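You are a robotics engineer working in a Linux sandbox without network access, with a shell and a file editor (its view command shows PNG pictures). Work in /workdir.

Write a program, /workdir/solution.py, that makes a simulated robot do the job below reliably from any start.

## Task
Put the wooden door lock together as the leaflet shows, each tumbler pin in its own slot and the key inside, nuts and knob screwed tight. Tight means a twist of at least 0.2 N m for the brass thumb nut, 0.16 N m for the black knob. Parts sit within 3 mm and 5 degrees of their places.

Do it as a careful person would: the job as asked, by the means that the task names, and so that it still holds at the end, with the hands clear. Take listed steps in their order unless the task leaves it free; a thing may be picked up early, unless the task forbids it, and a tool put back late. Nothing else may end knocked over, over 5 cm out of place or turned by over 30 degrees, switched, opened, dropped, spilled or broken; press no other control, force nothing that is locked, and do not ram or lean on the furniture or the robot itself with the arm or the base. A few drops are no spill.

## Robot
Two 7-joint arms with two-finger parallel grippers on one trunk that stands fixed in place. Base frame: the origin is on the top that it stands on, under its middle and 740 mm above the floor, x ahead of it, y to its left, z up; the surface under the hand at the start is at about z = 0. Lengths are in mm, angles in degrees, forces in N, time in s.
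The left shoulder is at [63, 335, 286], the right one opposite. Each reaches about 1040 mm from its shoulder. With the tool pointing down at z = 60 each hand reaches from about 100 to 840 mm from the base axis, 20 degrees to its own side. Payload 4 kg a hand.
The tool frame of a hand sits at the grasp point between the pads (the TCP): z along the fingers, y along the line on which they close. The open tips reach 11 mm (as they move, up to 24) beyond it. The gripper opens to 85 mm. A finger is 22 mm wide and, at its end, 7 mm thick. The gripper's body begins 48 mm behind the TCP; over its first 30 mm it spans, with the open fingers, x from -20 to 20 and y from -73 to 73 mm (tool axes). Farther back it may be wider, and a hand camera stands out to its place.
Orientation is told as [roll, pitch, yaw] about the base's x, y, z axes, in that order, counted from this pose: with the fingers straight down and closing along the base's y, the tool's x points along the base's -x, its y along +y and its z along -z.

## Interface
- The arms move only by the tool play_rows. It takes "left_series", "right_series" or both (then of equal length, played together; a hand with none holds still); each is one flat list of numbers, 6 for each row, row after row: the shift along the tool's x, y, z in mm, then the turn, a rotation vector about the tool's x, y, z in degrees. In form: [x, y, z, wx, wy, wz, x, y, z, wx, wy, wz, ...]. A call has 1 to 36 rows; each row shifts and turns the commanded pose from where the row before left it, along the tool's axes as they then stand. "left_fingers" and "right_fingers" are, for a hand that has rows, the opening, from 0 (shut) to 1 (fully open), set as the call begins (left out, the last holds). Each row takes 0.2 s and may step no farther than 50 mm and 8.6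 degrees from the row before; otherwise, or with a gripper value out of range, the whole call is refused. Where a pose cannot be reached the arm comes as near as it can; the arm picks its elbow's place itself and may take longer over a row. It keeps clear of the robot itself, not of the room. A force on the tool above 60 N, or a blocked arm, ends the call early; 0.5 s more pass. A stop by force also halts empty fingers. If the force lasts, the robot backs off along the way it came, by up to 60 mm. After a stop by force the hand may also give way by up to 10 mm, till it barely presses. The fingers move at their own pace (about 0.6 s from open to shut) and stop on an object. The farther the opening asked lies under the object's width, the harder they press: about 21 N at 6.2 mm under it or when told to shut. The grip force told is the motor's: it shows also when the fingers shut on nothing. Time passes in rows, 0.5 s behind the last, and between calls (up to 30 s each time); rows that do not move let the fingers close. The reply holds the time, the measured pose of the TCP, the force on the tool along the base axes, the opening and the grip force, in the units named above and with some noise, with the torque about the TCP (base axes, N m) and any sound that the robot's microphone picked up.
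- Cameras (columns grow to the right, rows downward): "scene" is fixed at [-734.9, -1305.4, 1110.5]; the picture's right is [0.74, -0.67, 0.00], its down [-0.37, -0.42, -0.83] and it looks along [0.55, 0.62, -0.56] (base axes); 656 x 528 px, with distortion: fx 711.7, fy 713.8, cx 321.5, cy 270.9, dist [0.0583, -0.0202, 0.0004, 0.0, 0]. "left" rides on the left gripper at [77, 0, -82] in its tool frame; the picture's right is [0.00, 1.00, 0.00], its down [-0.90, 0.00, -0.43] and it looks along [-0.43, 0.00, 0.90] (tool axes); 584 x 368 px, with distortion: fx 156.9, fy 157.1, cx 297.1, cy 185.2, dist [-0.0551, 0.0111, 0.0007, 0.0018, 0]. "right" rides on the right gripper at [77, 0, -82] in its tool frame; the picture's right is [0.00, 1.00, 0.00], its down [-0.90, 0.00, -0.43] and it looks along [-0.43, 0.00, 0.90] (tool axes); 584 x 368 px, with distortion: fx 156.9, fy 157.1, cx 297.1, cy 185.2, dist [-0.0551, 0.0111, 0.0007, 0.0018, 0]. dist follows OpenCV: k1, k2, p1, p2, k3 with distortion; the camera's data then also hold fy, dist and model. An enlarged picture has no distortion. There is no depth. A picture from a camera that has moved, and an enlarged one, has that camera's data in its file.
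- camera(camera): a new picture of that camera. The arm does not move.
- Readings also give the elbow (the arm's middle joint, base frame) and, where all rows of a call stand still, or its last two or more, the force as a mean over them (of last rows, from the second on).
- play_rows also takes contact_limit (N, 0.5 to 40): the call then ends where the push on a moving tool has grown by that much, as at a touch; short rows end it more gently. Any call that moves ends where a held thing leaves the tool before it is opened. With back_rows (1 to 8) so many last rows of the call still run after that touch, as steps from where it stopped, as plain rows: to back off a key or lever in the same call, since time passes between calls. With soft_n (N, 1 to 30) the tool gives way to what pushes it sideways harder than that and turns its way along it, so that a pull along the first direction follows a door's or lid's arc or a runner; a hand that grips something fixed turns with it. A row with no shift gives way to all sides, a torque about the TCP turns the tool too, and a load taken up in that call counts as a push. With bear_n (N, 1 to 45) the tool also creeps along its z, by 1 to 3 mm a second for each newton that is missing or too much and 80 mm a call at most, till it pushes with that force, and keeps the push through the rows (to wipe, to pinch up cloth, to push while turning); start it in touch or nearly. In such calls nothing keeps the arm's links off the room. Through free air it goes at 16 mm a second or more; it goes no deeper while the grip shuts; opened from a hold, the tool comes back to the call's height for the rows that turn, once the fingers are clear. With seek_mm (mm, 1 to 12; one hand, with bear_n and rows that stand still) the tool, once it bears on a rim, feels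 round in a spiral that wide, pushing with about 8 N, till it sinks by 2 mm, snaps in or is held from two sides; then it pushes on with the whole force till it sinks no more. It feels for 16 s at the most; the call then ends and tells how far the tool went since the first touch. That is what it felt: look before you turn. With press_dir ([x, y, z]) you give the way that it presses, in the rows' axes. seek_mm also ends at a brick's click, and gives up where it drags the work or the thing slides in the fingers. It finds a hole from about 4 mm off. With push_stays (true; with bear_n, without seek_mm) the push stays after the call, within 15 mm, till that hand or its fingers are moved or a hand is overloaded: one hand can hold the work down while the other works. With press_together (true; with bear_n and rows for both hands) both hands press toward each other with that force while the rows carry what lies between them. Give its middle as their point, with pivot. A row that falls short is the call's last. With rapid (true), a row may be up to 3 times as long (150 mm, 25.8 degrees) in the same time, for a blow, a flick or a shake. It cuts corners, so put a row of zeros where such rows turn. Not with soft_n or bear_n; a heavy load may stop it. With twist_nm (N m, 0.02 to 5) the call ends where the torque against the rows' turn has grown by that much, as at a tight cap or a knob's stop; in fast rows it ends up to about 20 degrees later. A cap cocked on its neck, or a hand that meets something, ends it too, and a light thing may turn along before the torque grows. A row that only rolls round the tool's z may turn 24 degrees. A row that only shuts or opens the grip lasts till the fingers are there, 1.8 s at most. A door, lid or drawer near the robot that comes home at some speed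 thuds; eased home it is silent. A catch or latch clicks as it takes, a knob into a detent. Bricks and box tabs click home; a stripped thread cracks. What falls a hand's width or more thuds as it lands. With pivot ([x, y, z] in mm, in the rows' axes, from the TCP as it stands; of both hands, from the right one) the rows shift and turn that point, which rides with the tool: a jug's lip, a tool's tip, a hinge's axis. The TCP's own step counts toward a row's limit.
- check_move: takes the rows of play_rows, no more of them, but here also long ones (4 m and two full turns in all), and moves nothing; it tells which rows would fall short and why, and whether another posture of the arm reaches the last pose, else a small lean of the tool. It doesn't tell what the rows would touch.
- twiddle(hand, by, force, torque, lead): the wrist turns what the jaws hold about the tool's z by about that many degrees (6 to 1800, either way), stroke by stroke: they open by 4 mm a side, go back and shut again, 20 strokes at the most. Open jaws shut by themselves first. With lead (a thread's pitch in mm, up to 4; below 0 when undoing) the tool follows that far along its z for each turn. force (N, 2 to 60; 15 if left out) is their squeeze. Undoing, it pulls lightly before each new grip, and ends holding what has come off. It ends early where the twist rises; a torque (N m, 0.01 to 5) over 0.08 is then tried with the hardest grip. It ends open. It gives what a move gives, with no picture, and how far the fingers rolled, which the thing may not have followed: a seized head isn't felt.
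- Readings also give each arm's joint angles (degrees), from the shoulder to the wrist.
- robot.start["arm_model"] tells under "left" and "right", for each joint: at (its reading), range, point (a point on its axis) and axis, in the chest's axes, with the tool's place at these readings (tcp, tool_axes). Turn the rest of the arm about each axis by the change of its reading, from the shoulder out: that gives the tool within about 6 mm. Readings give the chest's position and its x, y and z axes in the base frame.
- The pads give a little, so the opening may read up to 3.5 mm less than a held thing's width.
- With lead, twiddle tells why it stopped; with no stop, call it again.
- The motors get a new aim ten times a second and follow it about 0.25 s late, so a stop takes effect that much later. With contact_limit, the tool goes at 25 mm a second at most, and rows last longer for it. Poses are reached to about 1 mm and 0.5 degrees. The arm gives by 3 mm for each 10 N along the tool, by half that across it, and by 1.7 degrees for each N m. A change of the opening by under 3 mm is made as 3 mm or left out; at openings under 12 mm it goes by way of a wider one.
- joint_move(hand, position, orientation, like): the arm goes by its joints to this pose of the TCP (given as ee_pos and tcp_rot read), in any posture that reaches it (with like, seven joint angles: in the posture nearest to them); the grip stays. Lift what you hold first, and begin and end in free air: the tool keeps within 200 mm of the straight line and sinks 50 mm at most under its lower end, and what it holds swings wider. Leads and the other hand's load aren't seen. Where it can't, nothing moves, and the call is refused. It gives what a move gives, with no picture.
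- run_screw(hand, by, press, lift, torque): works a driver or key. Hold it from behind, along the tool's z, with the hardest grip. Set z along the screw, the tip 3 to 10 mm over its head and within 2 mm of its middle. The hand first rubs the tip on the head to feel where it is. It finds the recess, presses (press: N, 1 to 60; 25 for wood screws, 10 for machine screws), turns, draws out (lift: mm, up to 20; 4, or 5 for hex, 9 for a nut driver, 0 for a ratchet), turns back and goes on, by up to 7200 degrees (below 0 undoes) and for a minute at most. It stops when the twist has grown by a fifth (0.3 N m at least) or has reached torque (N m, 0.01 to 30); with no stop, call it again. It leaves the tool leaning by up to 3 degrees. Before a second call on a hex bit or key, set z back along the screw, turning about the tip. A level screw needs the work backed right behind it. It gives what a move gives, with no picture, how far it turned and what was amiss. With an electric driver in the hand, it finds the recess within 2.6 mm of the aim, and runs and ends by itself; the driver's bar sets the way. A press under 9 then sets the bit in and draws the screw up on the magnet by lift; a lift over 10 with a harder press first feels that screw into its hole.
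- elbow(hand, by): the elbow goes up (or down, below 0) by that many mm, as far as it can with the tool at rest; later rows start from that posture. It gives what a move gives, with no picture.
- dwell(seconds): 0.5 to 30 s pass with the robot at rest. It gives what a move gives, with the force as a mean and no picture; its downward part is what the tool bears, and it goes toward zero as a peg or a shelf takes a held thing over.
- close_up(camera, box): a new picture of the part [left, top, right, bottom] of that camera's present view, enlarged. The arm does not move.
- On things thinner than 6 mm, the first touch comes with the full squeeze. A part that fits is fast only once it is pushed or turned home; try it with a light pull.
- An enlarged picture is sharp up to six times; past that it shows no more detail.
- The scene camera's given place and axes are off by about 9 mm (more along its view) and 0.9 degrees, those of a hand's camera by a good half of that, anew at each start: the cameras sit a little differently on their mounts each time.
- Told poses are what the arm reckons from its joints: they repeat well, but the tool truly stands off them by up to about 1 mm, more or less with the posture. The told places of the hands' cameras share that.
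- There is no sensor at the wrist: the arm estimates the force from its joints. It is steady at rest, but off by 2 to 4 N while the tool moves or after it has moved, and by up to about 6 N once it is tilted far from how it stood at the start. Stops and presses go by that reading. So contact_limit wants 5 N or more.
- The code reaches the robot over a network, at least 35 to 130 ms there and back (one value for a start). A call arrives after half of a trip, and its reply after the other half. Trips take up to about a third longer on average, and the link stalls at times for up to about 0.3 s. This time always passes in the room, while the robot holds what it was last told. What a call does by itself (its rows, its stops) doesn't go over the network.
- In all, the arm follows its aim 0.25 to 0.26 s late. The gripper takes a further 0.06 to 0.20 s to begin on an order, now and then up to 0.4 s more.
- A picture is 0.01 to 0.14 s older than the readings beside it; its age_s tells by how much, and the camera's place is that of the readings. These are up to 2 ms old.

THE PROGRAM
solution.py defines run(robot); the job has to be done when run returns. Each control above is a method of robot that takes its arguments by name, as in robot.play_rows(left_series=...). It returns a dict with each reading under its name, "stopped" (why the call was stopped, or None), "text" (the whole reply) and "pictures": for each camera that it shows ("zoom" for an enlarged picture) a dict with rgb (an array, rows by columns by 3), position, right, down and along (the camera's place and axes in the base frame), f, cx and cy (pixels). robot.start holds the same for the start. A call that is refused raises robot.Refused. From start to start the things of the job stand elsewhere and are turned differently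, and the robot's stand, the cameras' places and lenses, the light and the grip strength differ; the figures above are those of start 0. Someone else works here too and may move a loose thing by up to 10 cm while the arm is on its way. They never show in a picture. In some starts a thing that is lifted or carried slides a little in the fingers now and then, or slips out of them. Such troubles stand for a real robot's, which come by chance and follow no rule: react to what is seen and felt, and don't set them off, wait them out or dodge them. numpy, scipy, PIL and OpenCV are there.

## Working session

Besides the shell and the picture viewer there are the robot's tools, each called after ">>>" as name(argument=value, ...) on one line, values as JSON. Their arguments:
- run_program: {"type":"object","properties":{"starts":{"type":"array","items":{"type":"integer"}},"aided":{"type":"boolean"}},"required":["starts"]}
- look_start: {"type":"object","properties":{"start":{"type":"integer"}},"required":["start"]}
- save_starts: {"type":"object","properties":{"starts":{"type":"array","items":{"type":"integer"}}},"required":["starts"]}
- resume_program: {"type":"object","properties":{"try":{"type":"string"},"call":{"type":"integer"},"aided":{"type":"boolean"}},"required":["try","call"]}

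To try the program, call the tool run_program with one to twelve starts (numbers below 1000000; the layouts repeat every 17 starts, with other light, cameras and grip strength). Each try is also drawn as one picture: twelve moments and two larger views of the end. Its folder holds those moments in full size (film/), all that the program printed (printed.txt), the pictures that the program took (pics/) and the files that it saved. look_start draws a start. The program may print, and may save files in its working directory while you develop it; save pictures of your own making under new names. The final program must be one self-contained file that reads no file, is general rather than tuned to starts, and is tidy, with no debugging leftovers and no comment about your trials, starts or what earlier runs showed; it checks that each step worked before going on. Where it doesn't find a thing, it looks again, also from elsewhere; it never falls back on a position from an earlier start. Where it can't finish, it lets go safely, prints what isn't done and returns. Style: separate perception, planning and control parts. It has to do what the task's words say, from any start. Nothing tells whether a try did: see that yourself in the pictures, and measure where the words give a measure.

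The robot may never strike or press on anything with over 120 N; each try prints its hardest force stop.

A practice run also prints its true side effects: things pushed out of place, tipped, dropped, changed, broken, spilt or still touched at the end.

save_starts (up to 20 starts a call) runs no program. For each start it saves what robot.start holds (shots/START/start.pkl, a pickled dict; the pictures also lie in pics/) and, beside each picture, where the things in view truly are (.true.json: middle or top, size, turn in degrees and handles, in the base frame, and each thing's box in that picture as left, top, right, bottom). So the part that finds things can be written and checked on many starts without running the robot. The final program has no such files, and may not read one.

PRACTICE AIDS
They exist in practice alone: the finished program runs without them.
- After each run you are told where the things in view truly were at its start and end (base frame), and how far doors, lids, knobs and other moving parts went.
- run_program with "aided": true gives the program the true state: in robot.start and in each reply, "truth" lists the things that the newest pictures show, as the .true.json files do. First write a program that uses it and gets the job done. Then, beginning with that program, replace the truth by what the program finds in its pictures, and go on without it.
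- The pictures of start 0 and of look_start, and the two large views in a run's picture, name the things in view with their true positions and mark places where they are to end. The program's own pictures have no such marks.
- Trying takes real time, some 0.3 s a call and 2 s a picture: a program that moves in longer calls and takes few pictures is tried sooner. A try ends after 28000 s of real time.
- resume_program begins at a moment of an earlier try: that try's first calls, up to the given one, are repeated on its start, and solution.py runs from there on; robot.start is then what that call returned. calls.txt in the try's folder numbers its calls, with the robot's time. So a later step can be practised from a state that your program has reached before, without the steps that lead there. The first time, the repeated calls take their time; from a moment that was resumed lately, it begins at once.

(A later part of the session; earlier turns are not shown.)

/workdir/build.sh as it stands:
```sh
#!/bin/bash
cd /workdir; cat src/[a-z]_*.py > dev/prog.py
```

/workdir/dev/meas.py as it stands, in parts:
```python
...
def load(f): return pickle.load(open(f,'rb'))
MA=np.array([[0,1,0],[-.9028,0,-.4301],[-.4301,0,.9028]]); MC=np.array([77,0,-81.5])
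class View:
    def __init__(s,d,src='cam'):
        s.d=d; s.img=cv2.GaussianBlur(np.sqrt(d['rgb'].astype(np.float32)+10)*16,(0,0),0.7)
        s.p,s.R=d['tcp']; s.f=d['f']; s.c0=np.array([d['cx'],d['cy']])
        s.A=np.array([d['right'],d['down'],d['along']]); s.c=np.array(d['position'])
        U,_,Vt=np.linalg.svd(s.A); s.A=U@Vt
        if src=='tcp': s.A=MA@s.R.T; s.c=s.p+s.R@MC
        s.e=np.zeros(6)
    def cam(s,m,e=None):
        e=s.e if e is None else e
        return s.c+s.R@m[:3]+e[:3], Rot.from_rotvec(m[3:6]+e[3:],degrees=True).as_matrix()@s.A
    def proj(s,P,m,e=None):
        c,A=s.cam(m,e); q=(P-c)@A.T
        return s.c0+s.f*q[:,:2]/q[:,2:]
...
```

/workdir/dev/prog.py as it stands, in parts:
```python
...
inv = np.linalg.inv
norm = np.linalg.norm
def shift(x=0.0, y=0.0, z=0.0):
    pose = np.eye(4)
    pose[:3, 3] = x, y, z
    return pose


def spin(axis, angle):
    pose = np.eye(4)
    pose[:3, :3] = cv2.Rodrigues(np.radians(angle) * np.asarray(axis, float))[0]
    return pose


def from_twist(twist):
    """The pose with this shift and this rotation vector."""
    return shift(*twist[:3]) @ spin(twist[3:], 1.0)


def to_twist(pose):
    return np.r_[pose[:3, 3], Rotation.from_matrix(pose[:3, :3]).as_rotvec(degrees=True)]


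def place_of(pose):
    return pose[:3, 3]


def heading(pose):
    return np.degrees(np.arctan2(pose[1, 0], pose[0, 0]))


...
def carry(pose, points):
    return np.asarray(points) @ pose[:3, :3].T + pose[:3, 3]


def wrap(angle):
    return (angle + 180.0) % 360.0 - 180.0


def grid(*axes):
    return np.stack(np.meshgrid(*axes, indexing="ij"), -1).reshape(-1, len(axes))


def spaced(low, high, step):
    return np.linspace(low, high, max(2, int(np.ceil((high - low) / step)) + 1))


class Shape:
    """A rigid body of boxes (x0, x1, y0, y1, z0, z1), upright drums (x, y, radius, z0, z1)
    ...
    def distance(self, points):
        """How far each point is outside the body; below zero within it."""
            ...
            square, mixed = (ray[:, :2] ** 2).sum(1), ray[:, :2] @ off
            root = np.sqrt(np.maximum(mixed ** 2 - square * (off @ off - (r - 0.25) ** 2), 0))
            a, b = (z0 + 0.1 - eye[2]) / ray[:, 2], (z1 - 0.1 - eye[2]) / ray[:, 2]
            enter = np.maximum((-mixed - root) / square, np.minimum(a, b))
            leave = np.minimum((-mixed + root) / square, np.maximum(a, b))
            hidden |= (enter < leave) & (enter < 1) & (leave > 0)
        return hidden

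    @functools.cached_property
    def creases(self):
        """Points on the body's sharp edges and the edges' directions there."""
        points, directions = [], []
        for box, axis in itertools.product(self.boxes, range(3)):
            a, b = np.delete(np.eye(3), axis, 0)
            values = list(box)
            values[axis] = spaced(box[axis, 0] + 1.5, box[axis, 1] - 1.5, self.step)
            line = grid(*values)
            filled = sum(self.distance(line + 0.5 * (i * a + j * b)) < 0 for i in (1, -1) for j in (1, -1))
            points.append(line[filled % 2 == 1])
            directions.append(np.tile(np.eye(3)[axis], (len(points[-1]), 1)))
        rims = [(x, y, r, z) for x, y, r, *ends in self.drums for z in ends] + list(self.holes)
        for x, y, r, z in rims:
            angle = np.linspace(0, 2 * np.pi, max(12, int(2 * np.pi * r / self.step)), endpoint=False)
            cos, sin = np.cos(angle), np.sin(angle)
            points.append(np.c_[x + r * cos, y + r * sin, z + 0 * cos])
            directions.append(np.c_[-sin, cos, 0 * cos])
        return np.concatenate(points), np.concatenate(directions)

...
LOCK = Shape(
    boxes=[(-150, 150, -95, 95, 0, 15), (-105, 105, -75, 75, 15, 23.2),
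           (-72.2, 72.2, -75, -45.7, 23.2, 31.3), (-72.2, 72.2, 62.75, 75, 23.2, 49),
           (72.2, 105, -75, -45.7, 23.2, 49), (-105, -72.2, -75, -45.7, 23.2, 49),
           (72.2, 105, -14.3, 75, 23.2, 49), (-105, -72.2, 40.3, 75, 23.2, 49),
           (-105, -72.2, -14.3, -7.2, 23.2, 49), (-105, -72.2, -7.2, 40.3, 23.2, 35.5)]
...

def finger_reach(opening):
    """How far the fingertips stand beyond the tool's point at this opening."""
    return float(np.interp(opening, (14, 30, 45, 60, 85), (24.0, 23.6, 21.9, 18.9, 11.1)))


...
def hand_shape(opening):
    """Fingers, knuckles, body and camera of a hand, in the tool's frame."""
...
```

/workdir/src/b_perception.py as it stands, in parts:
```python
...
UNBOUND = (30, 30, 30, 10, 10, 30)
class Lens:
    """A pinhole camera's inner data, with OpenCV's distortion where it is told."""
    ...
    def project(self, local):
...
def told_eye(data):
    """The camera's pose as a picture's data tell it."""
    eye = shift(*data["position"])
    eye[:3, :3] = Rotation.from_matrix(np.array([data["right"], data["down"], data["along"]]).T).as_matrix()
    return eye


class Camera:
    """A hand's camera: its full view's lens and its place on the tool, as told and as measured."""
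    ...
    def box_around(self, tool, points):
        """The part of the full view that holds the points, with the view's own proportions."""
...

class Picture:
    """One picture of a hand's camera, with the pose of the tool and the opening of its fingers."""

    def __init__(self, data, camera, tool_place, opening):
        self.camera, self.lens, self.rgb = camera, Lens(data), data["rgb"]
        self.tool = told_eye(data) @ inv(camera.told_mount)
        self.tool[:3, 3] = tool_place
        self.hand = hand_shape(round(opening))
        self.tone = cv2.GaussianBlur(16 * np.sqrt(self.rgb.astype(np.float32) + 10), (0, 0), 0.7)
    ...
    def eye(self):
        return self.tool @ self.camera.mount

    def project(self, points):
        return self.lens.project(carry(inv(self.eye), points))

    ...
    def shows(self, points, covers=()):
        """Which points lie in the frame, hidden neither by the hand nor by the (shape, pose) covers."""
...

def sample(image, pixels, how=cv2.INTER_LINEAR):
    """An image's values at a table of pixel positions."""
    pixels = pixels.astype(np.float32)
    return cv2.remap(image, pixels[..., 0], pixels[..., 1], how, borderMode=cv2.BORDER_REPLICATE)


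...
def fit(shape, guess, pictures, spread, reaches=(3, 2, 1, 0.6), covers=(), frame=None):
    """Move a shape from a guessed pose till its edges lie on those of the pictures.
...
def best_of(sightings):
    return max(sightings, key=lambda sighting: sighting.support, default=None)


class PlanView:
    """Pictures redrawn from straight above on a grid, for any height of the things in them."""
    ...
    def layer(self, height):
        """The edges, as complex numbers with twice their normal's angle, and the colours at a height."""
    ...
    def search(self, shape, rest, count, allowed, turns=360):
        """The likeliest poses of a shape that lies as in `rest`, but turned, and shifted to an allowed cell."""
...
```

View /workdir/pics/a.png

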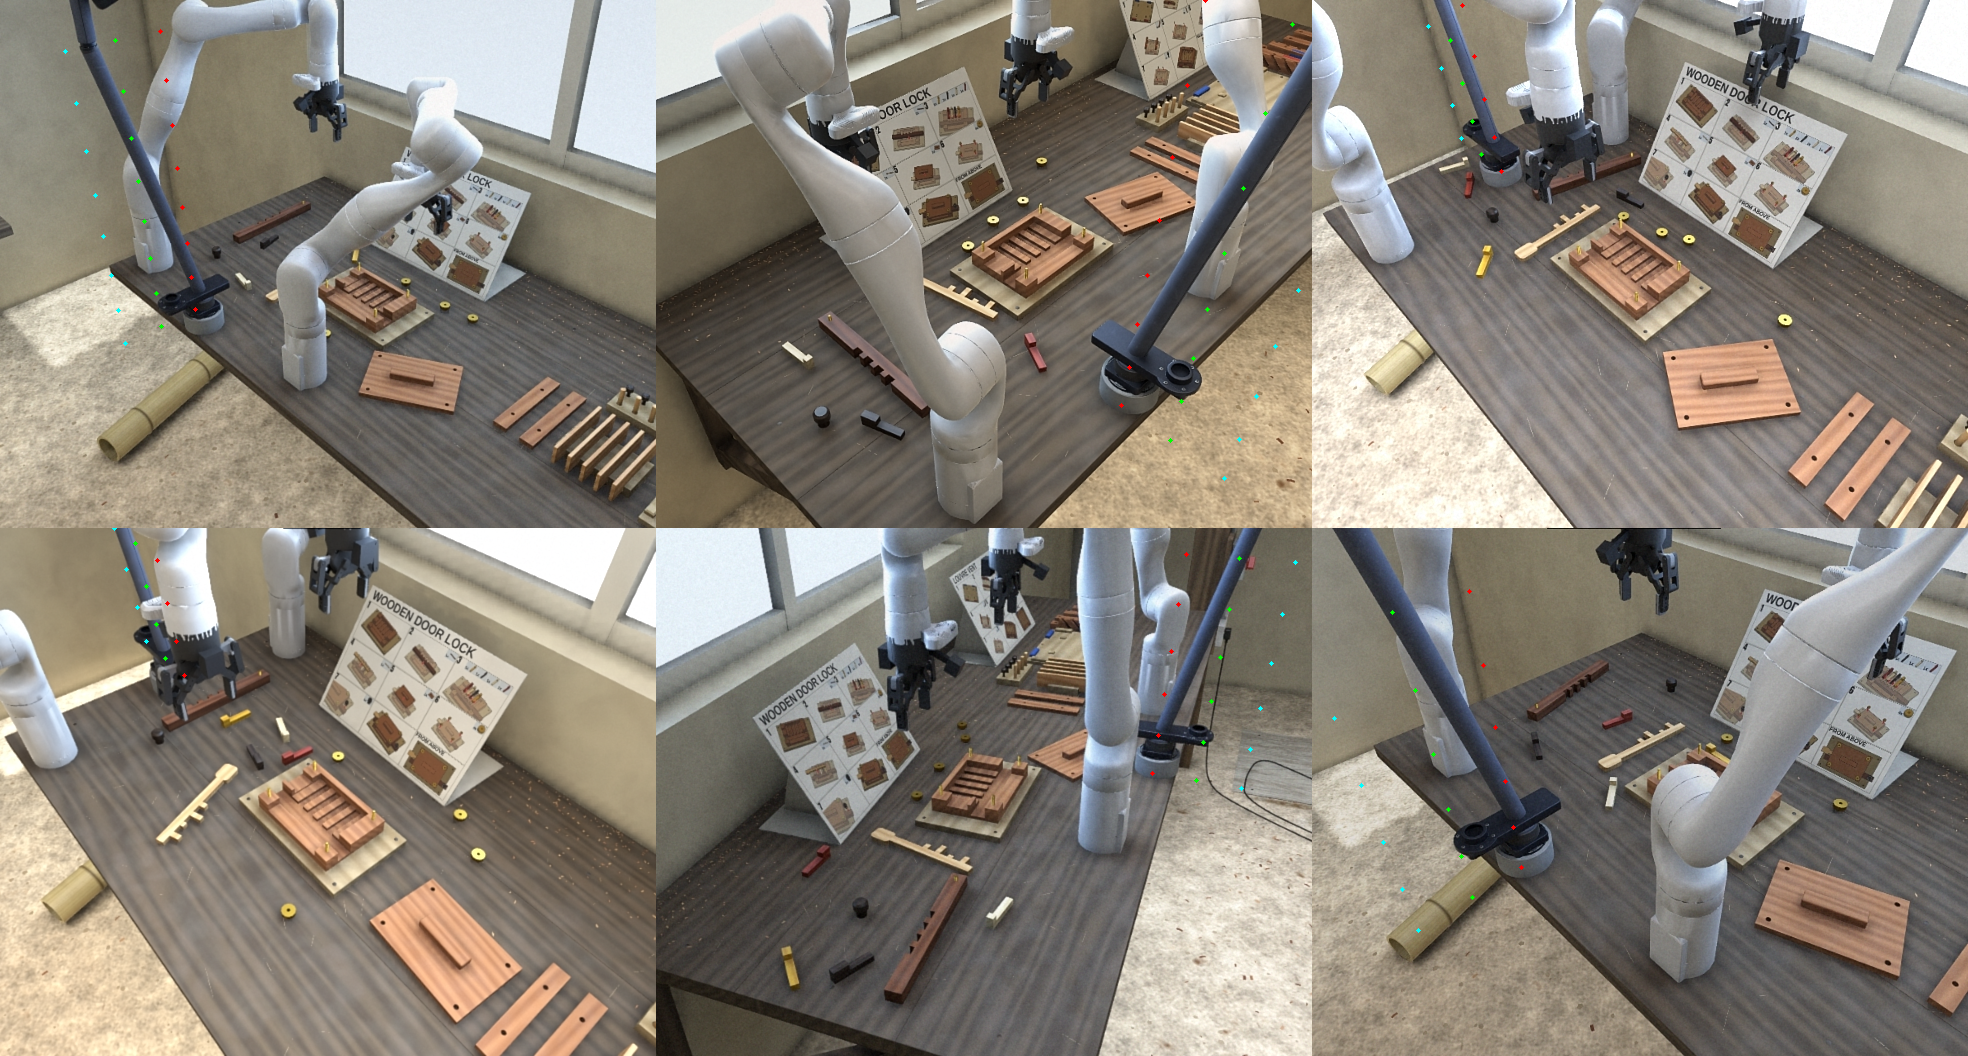

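```bash
cd /workdir/src && python3 - <<'EOF'
s=open('a_models.py').read()
old=s[s.index("    @functools.cached_property\n    def skin"):s.index("STUDS =")]
new='''    @functools.cached_property
    def skin(self):
        """Points spread over the body's surface."""
        points = [grid(*(spaced(a, b, np.clip(np.ptp(block, axis=1).min(), 5, 16)) for a, b in block))
                  for block in self.boxes]
        points += [grid([0], [0], [z0, (z0 + z1) / 2, z1]) + (x + r * np.cos(angle), y + r * np.sin(angle), 0)
                   for x, y, r, z0, z1 in self.drums for angle in np.arange(12) * np.pi / 6]
        points = np.concatenate(points)
        return points[self.distance(points) > -0.1]


'''
s=s.replace(old,new)
s=s.replace('''def finger_reach(''','''LEAFLET = Shape(boxes=[(-210, 210, 0, 297, -150, 0)])
LEAFLET_LEAN = spin(X, 63)
LEAFLET_DEPTH = 205.0
TRUNK = [(Shape(boxes=[(-112, 78, -33, 33, 85, 120)],
                drums=[(15, 0, 48, 0, 90), (60, 330, 50, 0, 335), (60, -330, 50, 0, 335)]), np.eye(4)),
         (Shape(drums=[(0, 0, 22, 0, 900)]), shift(10, 0, 110) @ spin(Y, -15.5))]
CAMERA_CASE = Shape(boxes=[(45, 103, -25, 25, -125, -74)])


def finger_reach(''')
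open('a_models.py','w').write(s)
s=open('b_perception.py').read()
s+='''

def find_lock(pictures):
    """The best sighting of the lock's base within the arms' reach."""
    plan = PlanView(pictures, (100, -700), (900, 700), 5.0)
    _, colours, shown = plan.layer(30.0)
    guesses = plan.search(LOCK, np.eye(4), 5, shown & (colours[..., 0] > 1.1 * colours[..., 2]))
    guesses += [guess @ spin(Z, 180) for guess in guesses[:2]]
    return best_of(fit(LOCK, guess, pictures, (30, 30, 6, 0.5, 0.5, 30), (8, 5, 3, 2)) for guess in guesses)


def find_leaflet(pictures, lock):
    """The pose of the leaflet's face: a pale sheet that stands behind the lock. None if there is none."""
    rim = [(x, 0, 0, 1) for x in spaced(-200, 200, 25)]
    rim += [(210 * side, y, -side, 0) for side in (1, -1) for y in spaced(10, 160, 15)]
    rim = np.array(rim, float)
    pairs = np.stack([np.c_[rim[:, :2] + way * 7 * rim[:, 2:], np.zeros(len(rim))] for way in (1, -1)])
    places = grid(np.arange(-400, 401, 8.0), np.arange(130, 420, 6.0), [0.0]) @ lock[:3, :3].T
    best, best_score = None, 0.2 * len(rim)
    for yaw in range(-14, 15, 2):
        face = lock @ spin(Z, yaw) @ LEAFLET_LEAN
        score = np.zeros(len(places))
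        for picture in pictures:
            pixels = picture.project(places[:, None] + carry(face, pairs.reshape(-1, 3)))
            inside, outside = np.split(sample(picture.tone.min(2), pixels), 2, axis=1)
            framed = np.logical_and(*np.split(((pixels > 0) & (pixels < picture.lens.size)).all(2), 2, axis=1))
            score += (framed * np.clip((inside - outside) / 40, -1, 1)).sum(1) / len(pictures)
        if score.max() > best_score:
            best, best_score = shift(*places[score.argmax()]) @ face, score.max()
    return best


def solve_mount(camera, views):
    """The camera's place on the tool and the lock's pose that best explain (picture, lock as seen) pairs.

    Also gives how far the views then disagree, in mm."""
    marks = grid([-130, 0, 130], [-80, 0, 80], [15, 50])
    seen = [carry(inv(picture.eye) @ lock, marks) for picture, lock in views]
    first = views[0][1]
    level = shift(*first[:2, 3]) @ spin(Z, heading(first))
    spread = np.array([6, 6, 6, 0.7, 0.7, 0.7, 30, 30, 0.2, 0.03, 0.03, 10])

    def unpack(values):
        return camera.told_mount @ from_twist(values[:6]), level @ from_twist(values[6:])

    def misfits(values):
        mount, lock = unpack(values)
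        local = [carry(inv(picture.tool @ mount) @ lock, marks) for picture, _ in views]
        return np.array([a[:, :2] - b[:, :2] * a[:, 2:] / b[:, 2:] for a, b in zip(local, seen)])

    values = least_squares(lambda v: np.r_[misfits(v).ravel(), v / spread], np.zeros(12), x_scale=spread).x
    return (*unpack(values), np.sqrt(np.mean(misfits(values) ** 2, axis=(1, 2))))
'''
open('b_perception.py','w').write(s)
EOF
cat > c_planning.py <<'EOF'


# ======================================================================================
# Planning
# ======================================================================================

TOOL_DOWN = spin(Y, 180)
SIGHT_LINE = np.array([-0.17, 0.0, 0.985])


class Kinematics:
    """One arm's joints: where they put the tool and the links, and which angles reach a pose."""

    UPPER_ARM, FOREARM, HAND = 420.8, 314.3, 309.5
    LIMITS = np.array([170, 122, 170, 143, 170, 113, 166])
    LINK_RADIUS = 46.0

    def __init__(self, start, side):
        model, chest = start["arm_model"][side], shift(*start["chest position"])
        chest[:3, :3] = np.transpose(start["chest axes"])
        self.sign = 1 if side == "left" else -1
        self.rest = np.array(model["at"], float)
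        self.pivots = carry(chest, model["point"])
        self.axes = np.array(model["axis"]) @ chest[:3, :3].T
        self.axes /= norm(self.axes, axis=1, keepdims=True)
        self.tool = chest @ shift(*model["tcp"])
        self.tool[:3, :3] = Rotation.from_matrix(chest[:3, :3] @ np.transpose(model["tool_axes"])).as_matrix()
        self.shoulder = carry(chest, (60.0, 330.0 * self.sign, 0.0))

    def chain(self, joints):
        """The tool's pose, and each joint's pivot and axis."""
        pose, pivots, axes = np.eye(4), [], []
        for pivot, axis, angle in zip(self.pivots, self.axes, joints - self.rest):
            pivots.append(carry(pose, pivot))
            axes.append(pose[:3, :3] @ axis)
            step = spin(axis, angle)
            step[:3, 3] = pivot - step[:3, :3] @ pivot
            pose = pose @ step
        return pose @ self.tool, np.array(pivots), np.array(axes)

    def forward(self, joints):
        return self.chain(joints)[0]

    def links(self, joints):
        """The tool's pose, and points along the middle of the arm from the shoulder to the hand."""
        tool, pivots, _ = self.chain(joints)
        knots = [self.shoulder, pivots[3], carry(tool, -self.HAND * Z), carry(tool, -175 * Z)]
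        return tool, np.concatenate([np.linspace(a, b, n + 1)[1:] for a, b, n in zip(knots, knots[1:], (9, 7, 3))])

    def follow(self, joints, tool):
        """The joints after the least change that brings the tool to a nearby pose."""
        for _ in range(2):
            now, pivots, axes = self.chain(joints)
            error = np.r_[place_of(tool) - place_of(now), to_twist(tool @ inv(now))[3:]]
            slopes = np.r_[np.radians(np.cross(axes, place_of(now) - pivots)).T, axes.T]
            joints = joints + slopes.T @ np.linalg.solve(slopes @ slopes.T + 1e-4 * np.eye(6), error)
        return joints

    def stretch(self, tool):
        return norm(carry(tool, -self.HAND * Z) - self.shoulder)

    def reaches(self, tool):
        return 258 < self.stretch(tool) < 724

    def inverse(self, tool, swivel=0.0):
        """Joint angles with the elbow up, or swung aside by `swivel`. None if they are out of range."""
        if not self.reaches(tool):
            return None
        line, length = carry(tool, -self.HAND * Z) - self.shoulder, self.stretch(tool)
        way = line / length
        up = spin(way, swivel)[:3, :3] @ (Z - way * way[2]) / np.hypot(*way[:2])
        along = (self.UPPER_ARM ** 2 - self.FOREARM ** 2 + length ** 2) / (2 * length)
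        elbow = along * way + np.sqrt(self.UPPER_ARM ** 2 - along ** 2) * up
        ahead = 1 if elbow[:2] @ line[:2] >= 0 else -1
        q1 = np.degrees(np.arctan2(ahead * elbow[1], ahead * elbow[0]))
        q2 = ahead * np.degrees(np.arccos(elbow[2] / self.UPPER_ARM))
        frame = (spin(Z, q1) @ spin(Y, q2))[:3, :3]
        forearm = frame.T @ (line - elbow) / self.FOREARM
        q3, q4 = np.degrees([np.arctan2(forearm[1], forearm[0]), np.arccos(forearm[2])])
        wrist = (frame @ (spin(Z, q3) @ spin(Y, q4))[:3, :3]).T @ tool[:3, :3] * (-1, -1, 1)
        q5, q6, q7 = np.degrees([np.arctan2(wrist[1, 2], wrist[0, 2]), np.arccos(np.clip(wrist[2, 2], -1, 1)),
                                 np.arctan2(wrist[2, 1], -wrist[2, 0])])
        if abs(q5) > 120:
            q5, q6, q7 = wrap(q5 + 180), -q6, wrap(q7 + 180)
        joints = np.array([-self.sign * q1, q2, self.sign * q3, q4, self.sign * q5, q6, self.sign * q7])
        return joints if (np.abs(joints) < self.LIMITS).all() else None

    def raised(self, joints, height):
        """The arm tipped up at the shoulder, so that its wrist rises by about that much."""
        angle = min(np.degrees(height / self.stretch(self.forward(joints))), 45.0)
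        return np.clip(joints + angle * np.array([0, -1, 0, 0, 0, 1, 0]), -self.LIMITS, self.LIMITS)


@functools.lru_cache(maxsize=None)
def hand_skin(opening):
    return np.r_[hand_shape(opening).skin, CAMERA_CASE.skin]


def clearance(points, obstacles, cap=40.0):
    """The least distance from the points to the bench and the (shape, pose) obstacles, up to `cap`."""
    least = min(cap, points[:, 2].min())
    low, high = points.min(0) - cap, points.max(0) + cap
    for shape, pose in obstacles:
        corners = carry(pose, shape.corners)
        if (corners.min(0) < high).all() and (corners.max(0) > low).all():
            local = carry(inv(pose), points)
            near = ((local > shape.low - max(least, 0)) & (local < shape.high + max(least, 0))).all(1)
            if near.any():
                least = min(least, shape.distance(local[near]).min())
    return least


class Room:
    """What an arm has to keep clear of: things that stand about, the trunk and the other arm."""

    def __init__(self, kinematics, things, other_links):
        self.kinematics, self.things, self.other_links = kinematics, things, other_links

    def hand_clearance(self, tool, opening, load=None):
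        """How free the hand is, and the points of its load, given in the tool's frame."""
        points = hand_skin(round(opening))
        return clearance(carry(tool, points if load is None else np.r_[points, load]), self.things + TRUNK)

    def arm_clearance(self, joints):
        tool, links = self.kinematics.links(joints)
        radius = self.kinematics.LINK_RADIUS
        body = np.r_[links, carry(tool, [(0, 0, -100), (70, 0, -120), (0, 0, -30)])]
        apart = norm(body[:, None] - self.other_links, axis=2).min() - 2 * radius - 50
        return min(apart, min(clearance(links, self.things, 90), clearance(links[4:], TRUNK, 90)) - radius)

    def posture(self, tool):
        """Joint angles that put the tool there with the arm's links clear, or None."""
        if self.kinematics.reaches(tool):
            for swivel in (0, 12, -12, 25, -25, 40, -40):
                joints = self.kinematics.inverse(tool, swivel)
                if joints is not None and self.arm_clearance(joints) > 15:
                    return joints
        return None

    def free(self, joints, opening, load):
        return min(self.arm_clearance(joints), self.hand_clearance(self.kinematics.forward(joints), opening, load))

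    def routes(self, start, goal, opening, load=None):
        """Clear ways between two postures, as lists of postures, the shortest first."""
        lift, middle = self.kinematics.raised, (start + goal) / 2
        ways = [[goal]] + [[lift(middle, height), goal] for height in (50, 110)]
        for height in (60, 130, 220, 320):
            up, down = lift(start, height), lift(goal, height)
            ways += [[up, goal], [down, goal], [up, down, goal]]
        folded = np.r_[middle[0], -10, 0, 95, 0, 95, middle[6]]
        ways += [[lift(start, height), folded, lift(goal, height), goal] for height in (100, 220)]
        ends = [min(self.free(joints, opening, load), 16) - 1 for joints in (start, goal)]
        for way in ways:
            legs = zip([start] + way, way)
            path = np.concatenate([np.linspace(a, b, int(np.abs(b - a).max() / 3) + 2)[1:] for a, b in legs])
            away = [np.abs(path - end).max(1) for end in (start, goal)]
            needed = np.minimum(15, np.minimum(*(gap + 0.5 * angle for gap, angle in zip(ends, away))))
            if all(self.free(joints, opening, load) > need for joints, need in zip(path, needed)):
                yield way

    def parking(self, keep_from):
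        """A high posture close to the shoulder, as far from the given points as the room allows."""
        def worth(joints):
            gap = norm(keep_from[:, :2] - self.kinematics.forward(joints)[:2, 3], axis=1).min()
            return min(self.arm_clearance(joints), 25) * 100 + min(gap, 320) - 0.3 * abs(joints[0])

        sign = self.kinematics.sign
        return max((np.array([-outward, -5, 0, 95, 0, 90, 0.0]) for outward in (-15, 0, 20, 40, 60, 80)), key=worth)

    def viewpoints(self, target, distance, joints_now, yaws=range(0, 360, 30)):
        """Postures from which the camera has the target in clear view, as (cost, posture), the cheapest first."""
        outward = np.cross(target - self.kinematics.shoulder, Z)
        found = []
        for slant in (0, 20, -15, 35, 50):
            for yaw in yaws:
                tool = spin(outward / norm(outward), slant) @ spin(Z, yaw) @ TOOL_DOWN
                tool[:3, 3] = target - tool[:3, :3] @ (distance * SIGHT_LINE + (77, 0, -82))
                joints = self.posture(tool)
                if joints is not None and self.hand_clearance(tool, 85) > 30:
                    found.append((abs(slant) / 4 + np.abs(joints - joints_now).max() / 20, joints))
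            if found and slant != 0:
                break
        return sorted(found, key=lambda option: option[0])
EOF
cat > d_control.py <<'EOF'


# ======================================================================================
# Control
# ======================================================================================

class Setback(Exception):
    """A step went wrong in a way that another try may mend."""


def pose_from_reading(position, angles):
    pose = shift(*position)
    pose[:3, :3] = Rotation.from_euler("xyz", angles, degrees=True).as_matrix() @ TOOL_DOWN[:3, :3]
    return pose


class Link:
    """The robot's controls, with its newest readings."""

    def __init__(self, robot):
        self.robot, self.readings = robot, dict(robot.start)

    def call(self, control, **arguments):
        reply = getattr(self.robot, control)(**arguments)
        self.readings.update(reply)
        return reply


class Arm:
    """Moves one arm and its fingers, and takes its pictures.

    Rows count from the pose last commanded, which `aim` keeps; `tool` is the measured pose."""

    def __init__(self, link, side):
        self.link, self.side = link, side
        self.kinematics = Kinematics(link.readings, side)
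        self.camera = Camera(link.robot.start["pictures"][side], self.tool)
        self.aim = self.tool

    def reading(self, name):
        return self.link.readings[f"{self.side}_{name}"]

    @property
    def tool(self):
        return pose_from_reading(self.reading("ee_pos"), self.reading("tcp_rot"))

    @property
    def joints(self):
        return np.array(self.reading("joint angles"), float)

    @property
    def opening(self):
        return float(np.clip(self.reading("grip_width"), 0, 85))

    def picture(self, points=None):
        """The full view, or a close-up of the points."""
        if points is None:
            data = self.link.call("camera", camera=self.side)["pictures"][self.side]
        else:
            box = self.camera.box_around(self.tool, points)
            data = self.link.call("close_up", camera=self.side, box=box)["pictures"]["zoom"]
        return Picture(data, self.camera, place_of(self.tool), self.opening)

    def swing_to(self, joints, tool=None):
        """Go by the joints to a posture. Tells whether the robot took the order."""
        tool = self.kinematics.forward(joints) if tool is None else tool
        angles = Rotation.from_matrix((tool @ TOOL_DOWN)[:3, :3]).as_euler("xyz", degrees=True)
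        try:
            reply = self.link.call("joint_move", hand=self.side, position=place_of(tool).tolist(),
                                   orientation=angles.tolist(), like=joints.tolist())
        except self.link.robot.Refused:
            return False
        self.aim = self.tool if reply["stopped"] else tool
        if reply["stopped"]:
            raise Setback(f"the {self.side} arm was stopped: {reply['stopped']}")
        return True

    def play(self, poses, opening=None, **limits):
        """Pass through the poses, a row for each. Gives the reason of a stop, or None."""
        if opening is not None:
            limits[f"{self.side}_fingers"] = float(np.clip(opening / 85, 0, 1))
        for first in range(0, len(poses), 36):
            chunk = [self.aim] + poses[first:first + 36]
            rows = [to_twist(inv(a) @ b) for a, b in zip(chunk, chunk[1:])]
            reply = self.link.call("play_rows", **{f"{self.side}_series": np.round(rows, 4).ravel().tolist()}, **limits)
            self.aim = chunk[-1]
            if reply["stopped"]:
                self.aim = self.tool
                if "on the row's line" in reply["stopped"]:
                    line = np.concatenate([between(a, b, 0.1, 0.1) for a, b in zip(chunk, chunk[1:])])
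                    self.aim = line[norm(line[:, :3, 3] - place_of(self.tool), axis=1).argmin()]
                return reply["stopped"]
        return None

    def move(self, target, step=40.0, opening=None):
        """Go straight to a pose through free air, and settle there."""
        stopped = self.play(between(self.aim, target, step) + [target], opening)
        if stopped:
            raise Setback(f"the {self.side} arm was stopped: {stopped}")

    def feel(self, target, step=5.0, force=6.0):
        """Go slowly towards a pose. Tells whether something was in the way."""
        return bool(self.play(between(self.aim, target, step) + [target], contact_limit=force))

    def set_fingers(self, opening):
        self.play([self.aim], opening)


def between(start, end, step, turn=8.0):
    """Poses along the straight way from start, which is left out, to end."""
    twist = to_twist(inv(start) @ end)
    count = int(max(1, np.ceil(norm(twist[:3]) / step), np.ceil(norm(twist[3:]) / turn)))
    return [start @ from_twist(twist * (i + 1) / count) for i in range(count)]
EOF
cat > e_job.py <<'EOF'


# ======================================================================================
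# The job
# ======================================================================================

class Job:
    def __init__(self, robot):
        self.link = Link(robot)
        self.arms = [Arm(self.link, side) for side in ("left", "right")]
        self.lock = self.leaflet = None
        self.parts = []
        self.locks, self.parks = {}, {}

    # ---- the room ----

    def other(self, arm):
        return self.arms[arm is self.arms[0]]

    def things(self, but=None):
        things = [(part.shape, part.pose) for part in self.parts if part.pose is not None and part is not but]
        if self.lock is not None:
            things.append((LOCK, self.lock))
        if self.leaflet is not None:
            wall = carry(inv(self.lock), place_of(self.leaflet))[1] + LEAFLET_DEPTH
            things += [(LEAFLET, self.leaflet), (Shape(boxes=[(-3e3, 3e3, wall, 3e3, 0, 3e3)]), self.lock)]
        return things

    def room(self, arm, but=None, parked=True):
        other = self.other(arm)
        tool, links = other.kinematics.links(self.parks[other] if parked and other in self.parks else other.joints)
        return Room(arm.kinematics, self.things(but), np.r_[links, carry(tool, [(0, 0, -100), (70, 0, -120), (0, 0, -30)])])

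    def travel(self, arm, joints, tool=None, load=None, but=None):
        """Take the arm to a posture along a clear way."""
        if tool is not None:
            joints = arm.kinematics.follow(joints, tool)
        for _ in range(3):
            for way in self.room(arm, but, parked=False).routes(arm.joints, joints, arm.opening, load):
                if not arm.swing_to(way[0], tool if len(way) == 1 else None):
                    continue
                if all(arm.swing_to(stop, tool if stop is way[-1] else None) for stop in way[1:]):
                    return
                break
            else:
                break
        raise Setback(f"the {arm.side} arm finds no clear way")

    def park(self, arm):
        if np.abs(arm.joints - self.parks[arm])[:6].max() > 8:
            self.travel(arm, np.r_[self.parks[arm][:6], np.clip(arm.joints[6], -100, 100)])

    # ---- getting to know the place ----

    def get_bearings(self):
        pictures = [Picture(self.link.robot.start["pictures"][arm.side], arm.camera, place_of(arm.tool), arm.opening)
                    for arm in self.arms]
        seen = []
        for arm, picture in zip(self.arms, pictures):
            rough = find_lock([picture])
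            if rough:
                seen.append(find_lock([arm.picture(carry(rough.pose, 1.3 * LOCK.corners))]))
        seen = best_of(filter(None, seen))
        print("lock", place_of(seen.pose), heading(seen.pose), seen.support)
        self.lock = shift(*seen.pose[:2, 3]) @ spin(Z, heading(seen.pose))
        self.leaflet = find_leaflet(pictures, self.lock)
        print("leaflet", carry(self.leaflet @ inv(LEAFLET_LEAN), (0, 96, 0)), heading(self.leaflet))
        for arm in self.arms:
            self.parks[arm] = self.room(arm).parking(carry(self.lock, LOCK.corners))

    def calibrate(self, arm):
        """Measure where the camera sits on the hand, by looking at the lock from several sides."""
        self.park(self.other(arm))
        room, target, views = self.room(arm), carry(self.lock, LOCK.middle), []
        options = [room.viewpoints(target, 270, arm.joints, [yaw])[:1] for yaw in range(0, 360, 20)]
        options = [option[0][1] for option in options if option]
        for wrist in np.sign(arm.joints[6]) * np.array([135, 45, -45, -135]):
            self.travel(arm, min(options, key=lambda joints: abs(joints[6] - wrist)))
            picture = arm.picture(carry(self.lock, 1.1 * LOCK.corners))
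            seen = find_lock([picture])
            if seen:
                seen = fit(LOCK, seen.pose, [picture], UNBOUND)
                print("view", arm.side, place_of(seen.pose), heading(seen.pose), seen.support)
                if seen.support > 0.6:
                    views.append((picture, seen.pose))
        arm.camera.mount, self.lock, misfit = solve_mount(arm.camera, views)
        self.locks[arm] = self.lock
        print("mount", to_twist(inv(arm.camera.told_mount) @ arm.camera.mount), place_of(self.lock), heading(self.lock), misfit)

    def look_over(self, spots, half, distance):
        """Close-ups of squares of the bench around the spots."""
        pictures, spots = [], list(spots)
        square = grid([-half, 0, half], [-half, 0, half], [0]) @ self.lock[:3, :3].T
        while spots:
            options = [(cost + 6 * (np.abs(arm.joints - self.parks[arm])[:6].max() < 8), i, arm, joints)
                       for i, spot in enumerate(spots) for arm in self.arms
                       for cost, joints in self.room(arm).viewpoints(spot, distance, arm.joints)[:1]]
            if not options:
                break
            _, i, arm, joints = min(options, key=lambda option: option[0])
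            self.park(self.other(arm))
            self.travel(arm, joints)
            pictures.append(arm.picture(spots.pop(i) + square))
        return pictures


def run(robot):
    np.set_printoptions(suppress=True, precision=2, linewidth=170)
    job = Job(robot)
    job.get_bearings()
    for arm in job.arms:
        job.calibrate(arm)
    import pickle
    pictures = job.look_over(carry(job.lock, grid([-640, -370, -100, 170, 400], [-140, 140], [0])), 175, 400)
    pickle.dump(dict(lock=job.lock, leaflet=job.leaflet, truth=robot.start.get("truth"), pictures=[
        dict(rgb=p.rgb, f=p.lens.focal[0], cx=p.lens.centre[0], cy=p.lens.centre[1], tool=p.tool, mount=p.camera.mount) for p in pictures]), open("survey.pkl", "wb"))
EOF
/workdir/build.sh; cd /workdir; cat > dev/t_leaf.py <<'EOF'
import sys,pickle,time,json; sys.path.insert(0,'/workdir/dev')
from prog import *
np.set_printoptions(suppress=True,precision=1,linewidth=170)
locks=pickle.load(open('/workdir/dev/locks.pkl','rb'))
def truth(s):
    T={}
    for c in ['scene','left','right']:
        for t in json.load(open(f'/workdir/shots/{s}/pics/000_{c}.true.json'))['things']: T[(t['name'],tuple(t['centre']))]=t
    return list(T.values())
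if __name__=='__main__':
  for s in range(17):
    d=pickle.load(open(f'/workdir/shots/{s}/start.pkl','rb')); P=[]
    for h in ('left','right'):
        T=pose_from_reading(d[h+'_ee_pos'],d[h+'_tcp_rot'])
        cam=Camera(d['pictures'][h],T); P.append(Picture(d['pictures'][h],cam,T[:3,3],85))
    L=shift(*locks[s][:2,3])@spin(Z,heading(locks[s])); t=time.time()
    f=find_leaflet(P,L); tr=[t for t in truth(s) if t['name']=='lock leaflet'][0]
    print(s,None if f is None else (carry(f@inv(LEAFLET_LEAN),(0,96,0))-tr['centre'],round(heading(f)-tr['yaw'])),round(time.time()-t,1),end=' ')
    U=carry(inv(L),[t['centre'] for t in truth(s) if 'leaflet' not in t['name'] and 'bead' not in t['name']]); print('u',U[:,0].min().round(),U[:,0].max().round(),'v',U[:,1].min().round(),U[:,1].max().round(),len(U),carry(inv(L),tr['centre'])[:2])
EOF
python3 dev/t_leaf.py
```

```text
0 (array([  -3.6,    2.9, -133. ]), -1) 1.3 u -512.0 276.0 v -166.0 154.0 12 [-13.1 331.6]
1 (array([  -3.3,    4.9, -133. ]), -1) 1.3 u -519.0 341.0 v -197.0 159.0 12 [-108.8  317. ]
2 (array([  -2.3,   -4.3, -133. ]), 0) 1.3 u -545.0 297.0 v -193.0 278.0 12 [-28.3 318.3]
3 (array([  -2.9,    7.2, -133. ]), -1) 1.3 u -501.0 329.0 v -182.0 246.0 12 [-29.4 318.9]
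4 (array([   3.6,    9.6, -133. ]), 0) 1.2 u -588.0 320.0 v -197.0 180.0 12 [ -3.6 342.4]
5 (array([  -8.8,    0.7, -133. ]), -2) 1.3 u -593.0 345.0 v -182.0 218.0 12 [-24.5 315.1]
6 (array([  -1.2,   -1.7, -133. ]), 1) 1.2 u -467.0 329.0 v -201.0 320.0 12 [-106.1  317.6]
7 (array([  -1.5,   -2.7, -133. ]), -1) 1.3 u -584.0 349.0 v -138.0 235.0 12 [-78.1 323.4]
8 (array([  -3.2,    9.5, -133. ]), -2) 1.2 u -456.0 337.0 v -179.0 225.0 12 [-78.1 324.3]
9 (array([  -6.5,   -1.6, -133. ]), -1) 1.4 u -545.0 326.0 v -175.0 231.0 12 [-49.6 298.5]
10 (array([  -5. ,    3.4, -133. ]), 1) 1.3 u -586.0 321.0 v -200.0 293.0 12 [ -6.7 302.5]
11 (array([   0.1,   -3.6, -133. ]), -1) 1.2 u -577.0 327.0 v -212.0 309.0 12 [-76.9 327.7]
12 (array([  -2.9,    1.1, -133. ]), 1) 1.3 u -531.0 310.0 v -183.0 267.0 12 [  1.1 336.9]
13 (array([  -2.4,   -0.1, -133. ]), -1) 1.3 u -593.0 335.0 v -139.0 140.0 12 [-73.4 318.1]
14 (array([  -8.6,    4.7, -133. ]), 1) 1.4 u -581.0 320.0 v -156.0 305.0 12 [-44.6 288.3]
15 (array([  -3. ,   -1.7, -133. ]), 0) 1.4 u -599.0 305.0 v -163.0 221.0 12 [-61.1 313. ]
16 (array([  -1.5,    2.3, -133. ]), 1) 1.3 u -496.0 292.0 v -107.0 251.0 12 [-53.7 335.5]
```

```bash
cd /workdir/src && python3 - <<'EOF'
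s=open('b_perception.py').read()
old=s[s.index("class Picture:"):s.index("    @property\n    def eye")]
new='''class View:
    """What a hand's camera has in sight with the tool at a pose and the fingers so far open."""

    def __init__(self, camera, tool, opening):
        self.camera, self.lens, self.tool, self.hand = camera, camera.lens, tool, hand_shape(round(opening))

'''
s=s.replace(old,new)
s=s.replace('''def sample(image''','''class Picture(View):
    """A picture of such a view. Its own data give the tool's turn more finely than the readings do."""

    def __init__(self, data, camera, tool_place, opening):
        super().__init__(camera, told_eye(data) @ inv(camera.told_mount), opening)
        self.tool[:3, 3] = tool_place
        self.lens, self.rgb = Lens(data), data["rgb"]
        self.tone = cv2.GaussianBlur(16 * np.sqrt(self.rgb.astype(np.float32) + 10), (0, 0), 0.7)


def sample(image''')
open('b_perception.py','w').write(s)
s=open('e_job.py').read()
s=s.replace('''            pictures.append(arm.picture(spots.pop(i) + square))
''','''            view = View(arm.camera, arm.tool, arm.opening)
            seen = [k for k, spot in enumerate(spots) if k == i or (
                norm(spot[:2] - view.eye[:2, 3]) < 0.75 * distance and view.shows(spot + 0.9 * square).all())]
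            pictures += [arm.picture(spots[k] + square) for k in seen]
            spots = [spot for k, spot in enumerate(spots) if k not in seen]
            print("survey", arm.side, place_of(arm.tool), len(seen), self.link.readings["time_s"])
''')
s=s.replace("grid([-640, -370, -100, 170, 400], [-140, 140], [0])","grid([-560, -280, 0, 290], [-110, 180], [0])")
open('e_job.py','w').write(s)
EOF
cd /workdir; ./build.sh; cp dev/prog.py solution.py
```

```text
(no output)
```

>>> run_program(starts=[0,1,4], aided=true)

```text
start 0: the program ran to its end; ended at 81 s after 35 calls; force stops 0; side effects: none; picture: runs/012_start0/film.png
truly, at the start (base frame, mm): notched sliding bar middle [447.0, 275.0, 18.0], turned 3.0 degrees; red tumbler pin middle [469.0, 53.0, 12.0], turned -162.0 degrees; cream tumbler pin middle [180.0, 76.0, 12.0], turned 168.0 degrees; black tumbler pin middle [366.0, 193.0, 12.0], turned 105.0 degrees; yellow tumbler pin middle [500.0, -41.0, 12.0], turned -51.0 degrees; toothed wooden key middle [295.0, -24.0, 6.0], turned 4.0 degrees; lock front board middle [216.0, -513.0, 15.0], turned -59.0 degrees; brass thumb nut middle [489.0, -383.0, 7.0], turned -28.0 degrees; brass thumb nut middle [498.0, -466.0, 7.0], turned -67.0 degrees; brass thumb nut middle [498.0, -239.0, 7.0], turned -20.0 degrees; brass thumb nut middle [185.0, -256.0, 7.0], turned 135.0 degrees; black knob middle [207.0, 239.0, 16.0], turned 56.0 degrees; lock leaflet middle [678.0, -223.0, 133.0], turned -89.0 degrees
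truly, at the end (base frame, mm): notched sliding bar middle [447.0, 275.0, 18.0], turned 3.0 degrees; red tumbler pin middle [469.0, 53.0, 12.0], turned -162.0 degrees; cream tumbler pin middle [180.0, 76.0, 12.0], turned 168.0 degrees; black tumbler pin middle [366.0, 193.0, 12.0], turned 105.0 degrees; yellow tumbler pin middle [500.0, -41.0, 12.0], turned -51.0 degrees; toothed wooden key middle [295.0, -24.0, 6.0], turned 4.0 degrees; lock front board middle [216.0, -513.0, 15.0], turned -59.0 degrees; brass thumb nut middle [489.0, -383.0, 7.0], turned -28.0 degrees; brass thumb nut middle [498.0, -466.0, 7.0], turned -67.0 degrees; brass thumb nut middle [498.0, -239.0, 7.0], turned -20.0 degrees; brass thumb nut middle [185.0, -256.0, 7.0], turned 135.0 degrees; black knob middle [207.0, 239.0, 16.0], turned 56.0 degrees
lock [ 341.32 -241.57   -0.29] -89.81536693969387 0.9309142195946026
leaflet [ 675.27 -224.49   -0.  ] -89.81536693969387
view left [ 341.75 -238.4    -2.44] -89.87283017905622 0.9012288091709237
view left [ 343.44 -243.24   -2.79] -89.86016374368884 0.9199446278826922
view left [ 347.63 -242.07   -2.72] -89.87026470743797 0.9500378501135504
view left [ 346.85 -237.65   -2.89] -89.83783562034303 0.9158705718089373
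mount [-3.05  2.44 -1.56 -0.33  0.39  0.22] [ 344.7  -240.18   -0.  ] -89.88440819373452 [0.12 0.07 0.1  0.09]
view right [ 347.96 -238.29   -5.23] -89.95604142888526 0.9330014480717235
view right [ 347.56 -241.97   -5.47] -89.91966999277724 0.9308513066116514
view right [ 343.78 -241.71   -5.16] -89.90955893207979 0.9403720446373229
view right [ 343.87 -237.23   -5.18] -89.90537114634512 0.9124540353405449
mount [-2.81  2.49 -4.84  0.23  0.01  0.05] [ 345.63 -239.6    -0.01] -89.95923322825135 [0.16 0.15 0.08 0.09]
survey right [ 239.2 -230.5  312. ] 1 64.1
survey right [233.9  50.7 311.5] 2 67.0
survey right [ 525.3 -229.9  311.9] 1 70.8
survey right [ 530.6 -520.4  312.1] 1 73.4
survey right [ 245.4 -528.9  312. ] 1 76.2
survey left [235.1 309.9 312.1] 2 80.6

start 1: the program ran to its end; ended at 82 s after 38 calls; force stops 0; side effects: none; picture: runs/012_start1/film.png
truly, at the start (base frame, mm): notched sliding bar middle [162.0, 78.0, 18.0], turned 94.0 degrees; red tumbler pin middle [263.0, 105.0, 12.0], turned -95.0 degrees; cream tumbler pin middle [80.0, -24.0, 12.0], turned -169.0 degrees; black tumbler pin middle [444.0, 145.0, 12.0], turned 14.0 degrees; yellow tumbler pin middle [249.0, 154.0, 12.0], turned -114.0 degrees; toothed wooden key middle [359.0, 53.0, 6.0], turned -90.0 degrees; lock front board middle [933.0, -72.0, 15.0], turned 115.0 degrees; brass thumb nut middle [676.0, 152.0, 7.0], turned -80.0 degrees; brass thumb nut middle [527.0, 135.0, 7.0], turned -27.0 degrees; brass thumb nut middle [729.0, -200.0, 7.0], turned -138.0 degrees; brass thumb nut middle [782.0, -106.0, 7.0], turned 98.0 degrees; black knob middle [72.0, 122.0, 16.0], turned -59.0 degrees; lock leaflet middle [481.0, 313.0, 133.0], turned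 1.0 degrees
truly, at the end (base frame, mm): notched sliding bar middle [162.0, 78.0, 18.0], turned 94.0 degrees; red tumbler pin middle [263.0, 105.0, 12.0], turned -95.0 degrees; cream tumbler pin middle [80.0, -24.0, 12.0], turned -169.0 degrees; black tumbler pin middle [444.0, 145.0, 12.0], turned 14.0 degrees; yellow tumbler pin middle [249.0, 154.0, 12.0], turned -114.0 degrees; toothed wooden key middle [359.0, 53.0, 6.0], turned -90.0 degrees; lock front board middle [933.0, -72.0, 15.0], turned 115.0 degrees; brass thumb nut middle [676.0, 152.0, 7.0], turned -80.0 degrees; brass thumb nut middle [527.0, 135.0, 7.0], turned -27.0 degrees; brass thumb nut middle [729.0, -200.0, 7.0], turned -138.0 degrees; brass thumb nut middle [782.0, -106.0, 7.0], turned 98.0 degrees; black knob middle [72.0, 122.0, 16.0], turned -59.0 degrees; lock leaflet middle [481.0, 313.0, 133.0], turned 1.0 degrees; cover bead middle [1081.0, -5.0, 6.0], turned 90.0 degrees
lock [591.47  -2.23  -6.03] 0.3951581491891613 0.8770125985381745
leaflet [481.95 312.96  -0.  ] 2.395158149189161
view left [588.73  -3.52  -3.72] 0.35728666847532864 0.9159444354368027
view left [588.79  -5.59  -3.53] 0.372381277721586 0.9370536298515498
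view left [591.6   -5.63  -3.49] 0.3504508243649636 0.9316088512046948
view left [591.77  -3.55  -3.51] 0.4035769847245212 0.9243581946240916
mount [ 0.16  1.17 -3.17 -0.22 -0.29 -0.13] [590.22  -4.6   -0.  ] 0.3662368966915929 [0.16 0.11 0.1  0.15]
view right [592.44   1.32  -1.48] 0.43449594399811675 0.8257627253511448
view right [595.82  -5.84  -1.5 ] 0.45476699860580516 0.855591989579356
view right [587.23  -9.16  -1.26] 0.4301482749176218 0.8348068475842954
view right [584.31  -2.14  -1.42] 0.44271849923548096 0.8536848986309619
mount [-7.2   0.23 -1.45  0.06  0.2   0.18] [589.94  -3.98  -0.  ] 0.364471585821053 [0.19 0.17 0.12 0.12]
survey right [ 594.4 -103.8  310.8] 1 58.8
survey right [298.6 173.9 316.6] 1 62.6
survey right [ 19.4 177.2 311.8] 1 66.7
survey right [  25.  -110.6  311.6] 1 70.9
survey right [ 310.3 -105.9  311.9] 1 74.4
survey right [506.8 111.4 293.8] 1 76.7
survey right [ 773.  -130.5  292.7] 1 79.3
survey right [721.9  92.6 256.1] 1 81.9

start 4: the program ran to its end; ended at 83 s after 37 calls; force stops 0; side effects: none; picture: runs/012_start4/film.png
truly, at the start (base frame, mm): notched sliding bar middle [166.0, 153.0, 18.0], turned 77.0 degrees; red tumbler pin middle [-10.0, -91.0, 12.0], turned 52.0 degrees; cream tumbler pin middle [-108.0, -76.0, 12.0], turned -15.0 degrees; black tumbler pin middle [308.0, 169.0, 12.0], turned 101.0 degrees; yellow tumbler pin middle [247.0, -208.0, 12.0], turned 42.0 degrees; toothed wooden key middle [269.0, -26.0, 6.0], turned 92.0 degrees; lock front board middle [800.0, -49.0, 15.0], turned -125.0 degrees; brass thumb nut middle [448.0, 138.0, 7.0], turned 86.0 degrees; brass thumb nut middle [346.0, 112.0, 7.0], turned 141.0 degrees; brass thumb nut middle [790.0, 133.0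, 7.0], turned 99.0 degrees; brass thumb nut middle [508.0, 165.0, 7.0], turned 54.0 degrees; black knob middle [134.0, -112.0, 16.0], turned -133.0 degrees; lock leaflet middle [478.0, 331.0, 133.0], turned 0.0 degrees
truly, at the end (base frame, mm): notched sliding bar middle [166.0, 153.0, 18.0], turned 77.0 degrees; red tumbler pin middle [-10.0, -91.0, 12.0], turned 52.0 degrees; cream tumbler pin middle [-108.0, -76.0, 12.0], turned -15.0 degrees; black tumbler pin middle [308.0, 169.0, 12.0], turned 101.0 degrees; yellow tumbler pin middle [247.0, -208.0, 12.0], turned 42.0 degrees; toothed wooden key middle [269.0, -26.0, 6.0], turned 92.0 degrees; lock front board middle [800.0, -49.0, 15.0], turned -125.0 degrees; brass thumb nut middle [448.0, 138.0, 7.0], turned 86.0 degrees; brass thumb nut middle [346.0, 112.0, 7.0], turned 141.0 degrees; brass thumb nut middle [790.0, 133.0, 7.0], turned 99.0 degrees; brass thumb nut middle [508.0, 165.0, 7.0], turned 54.0 degrees; black knob middle [134.0, -112.0, 16.0], turned -133.0 degrees; lock leaflet middle [478.0, 331.0, 133.0], turned 0.0 degrees; cover bead middle [981.0, -5.0, 6.0], turned 90.0 degrees
lock [491.01  -1.26  -1.39] -0.47039488984701994 0.8838256512186573
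leaflet [481.2  344.78  -0.  ] -2.47039488984702
view left [482.68  -9.26  -9.63] -0.24871394103997174 0.8861295237405662
view left [495.77  -9.8   -9.34] -0.2483270066290294 0.8994293303068466
view left [496.3    1.28  -9.71] -0.2538496483546075 0.9004145417387326
view left [483.44   1.85  -9.38] -0.19253259475561557 0.9129280109777519
mount [ 4.01  7.24 -6.62 -0.57  0.2   0.05] [489.55  -4.04  -0.01] -0.18990634594845884 [0.1  0.08 0.12 0.16]
view right [491.31  -1.13  -2.64] -0.4259278551207911 0.9083133342957472
view right [494.03  -5.62  -2.58] -0.4194547245499349 0.915324536110002
view right [490.38  -8.96  -2.3 ] -0.4627417977053474 0.9159427033651859
view right [486.2   -4.26  -2.39] -0.45395017650405445 0.9150264777662812
mount [-1.85  0.89 -2.25 -0.05 -0.37 -0.15] [490.14  -4.94  -0.  ] -0.4660009355570618 [0.1  0.11 0.12 0.09]
survey right [ 493.2 -104.4  311. ] 1 58.0
survey right [ 207.9 -102.2  311.4] 2 60.7
survey right [202.1 182.4 311.5] 1 64.6
survey right [-77.9 184.1 311.8] 1 68.1
survey right [428.6 106.  293.7] 1 73.2
survey right [ 687.1 -141.6  293.3] 1 75.8
survey right [684.5 113.6 290.9] 1 82.7
```

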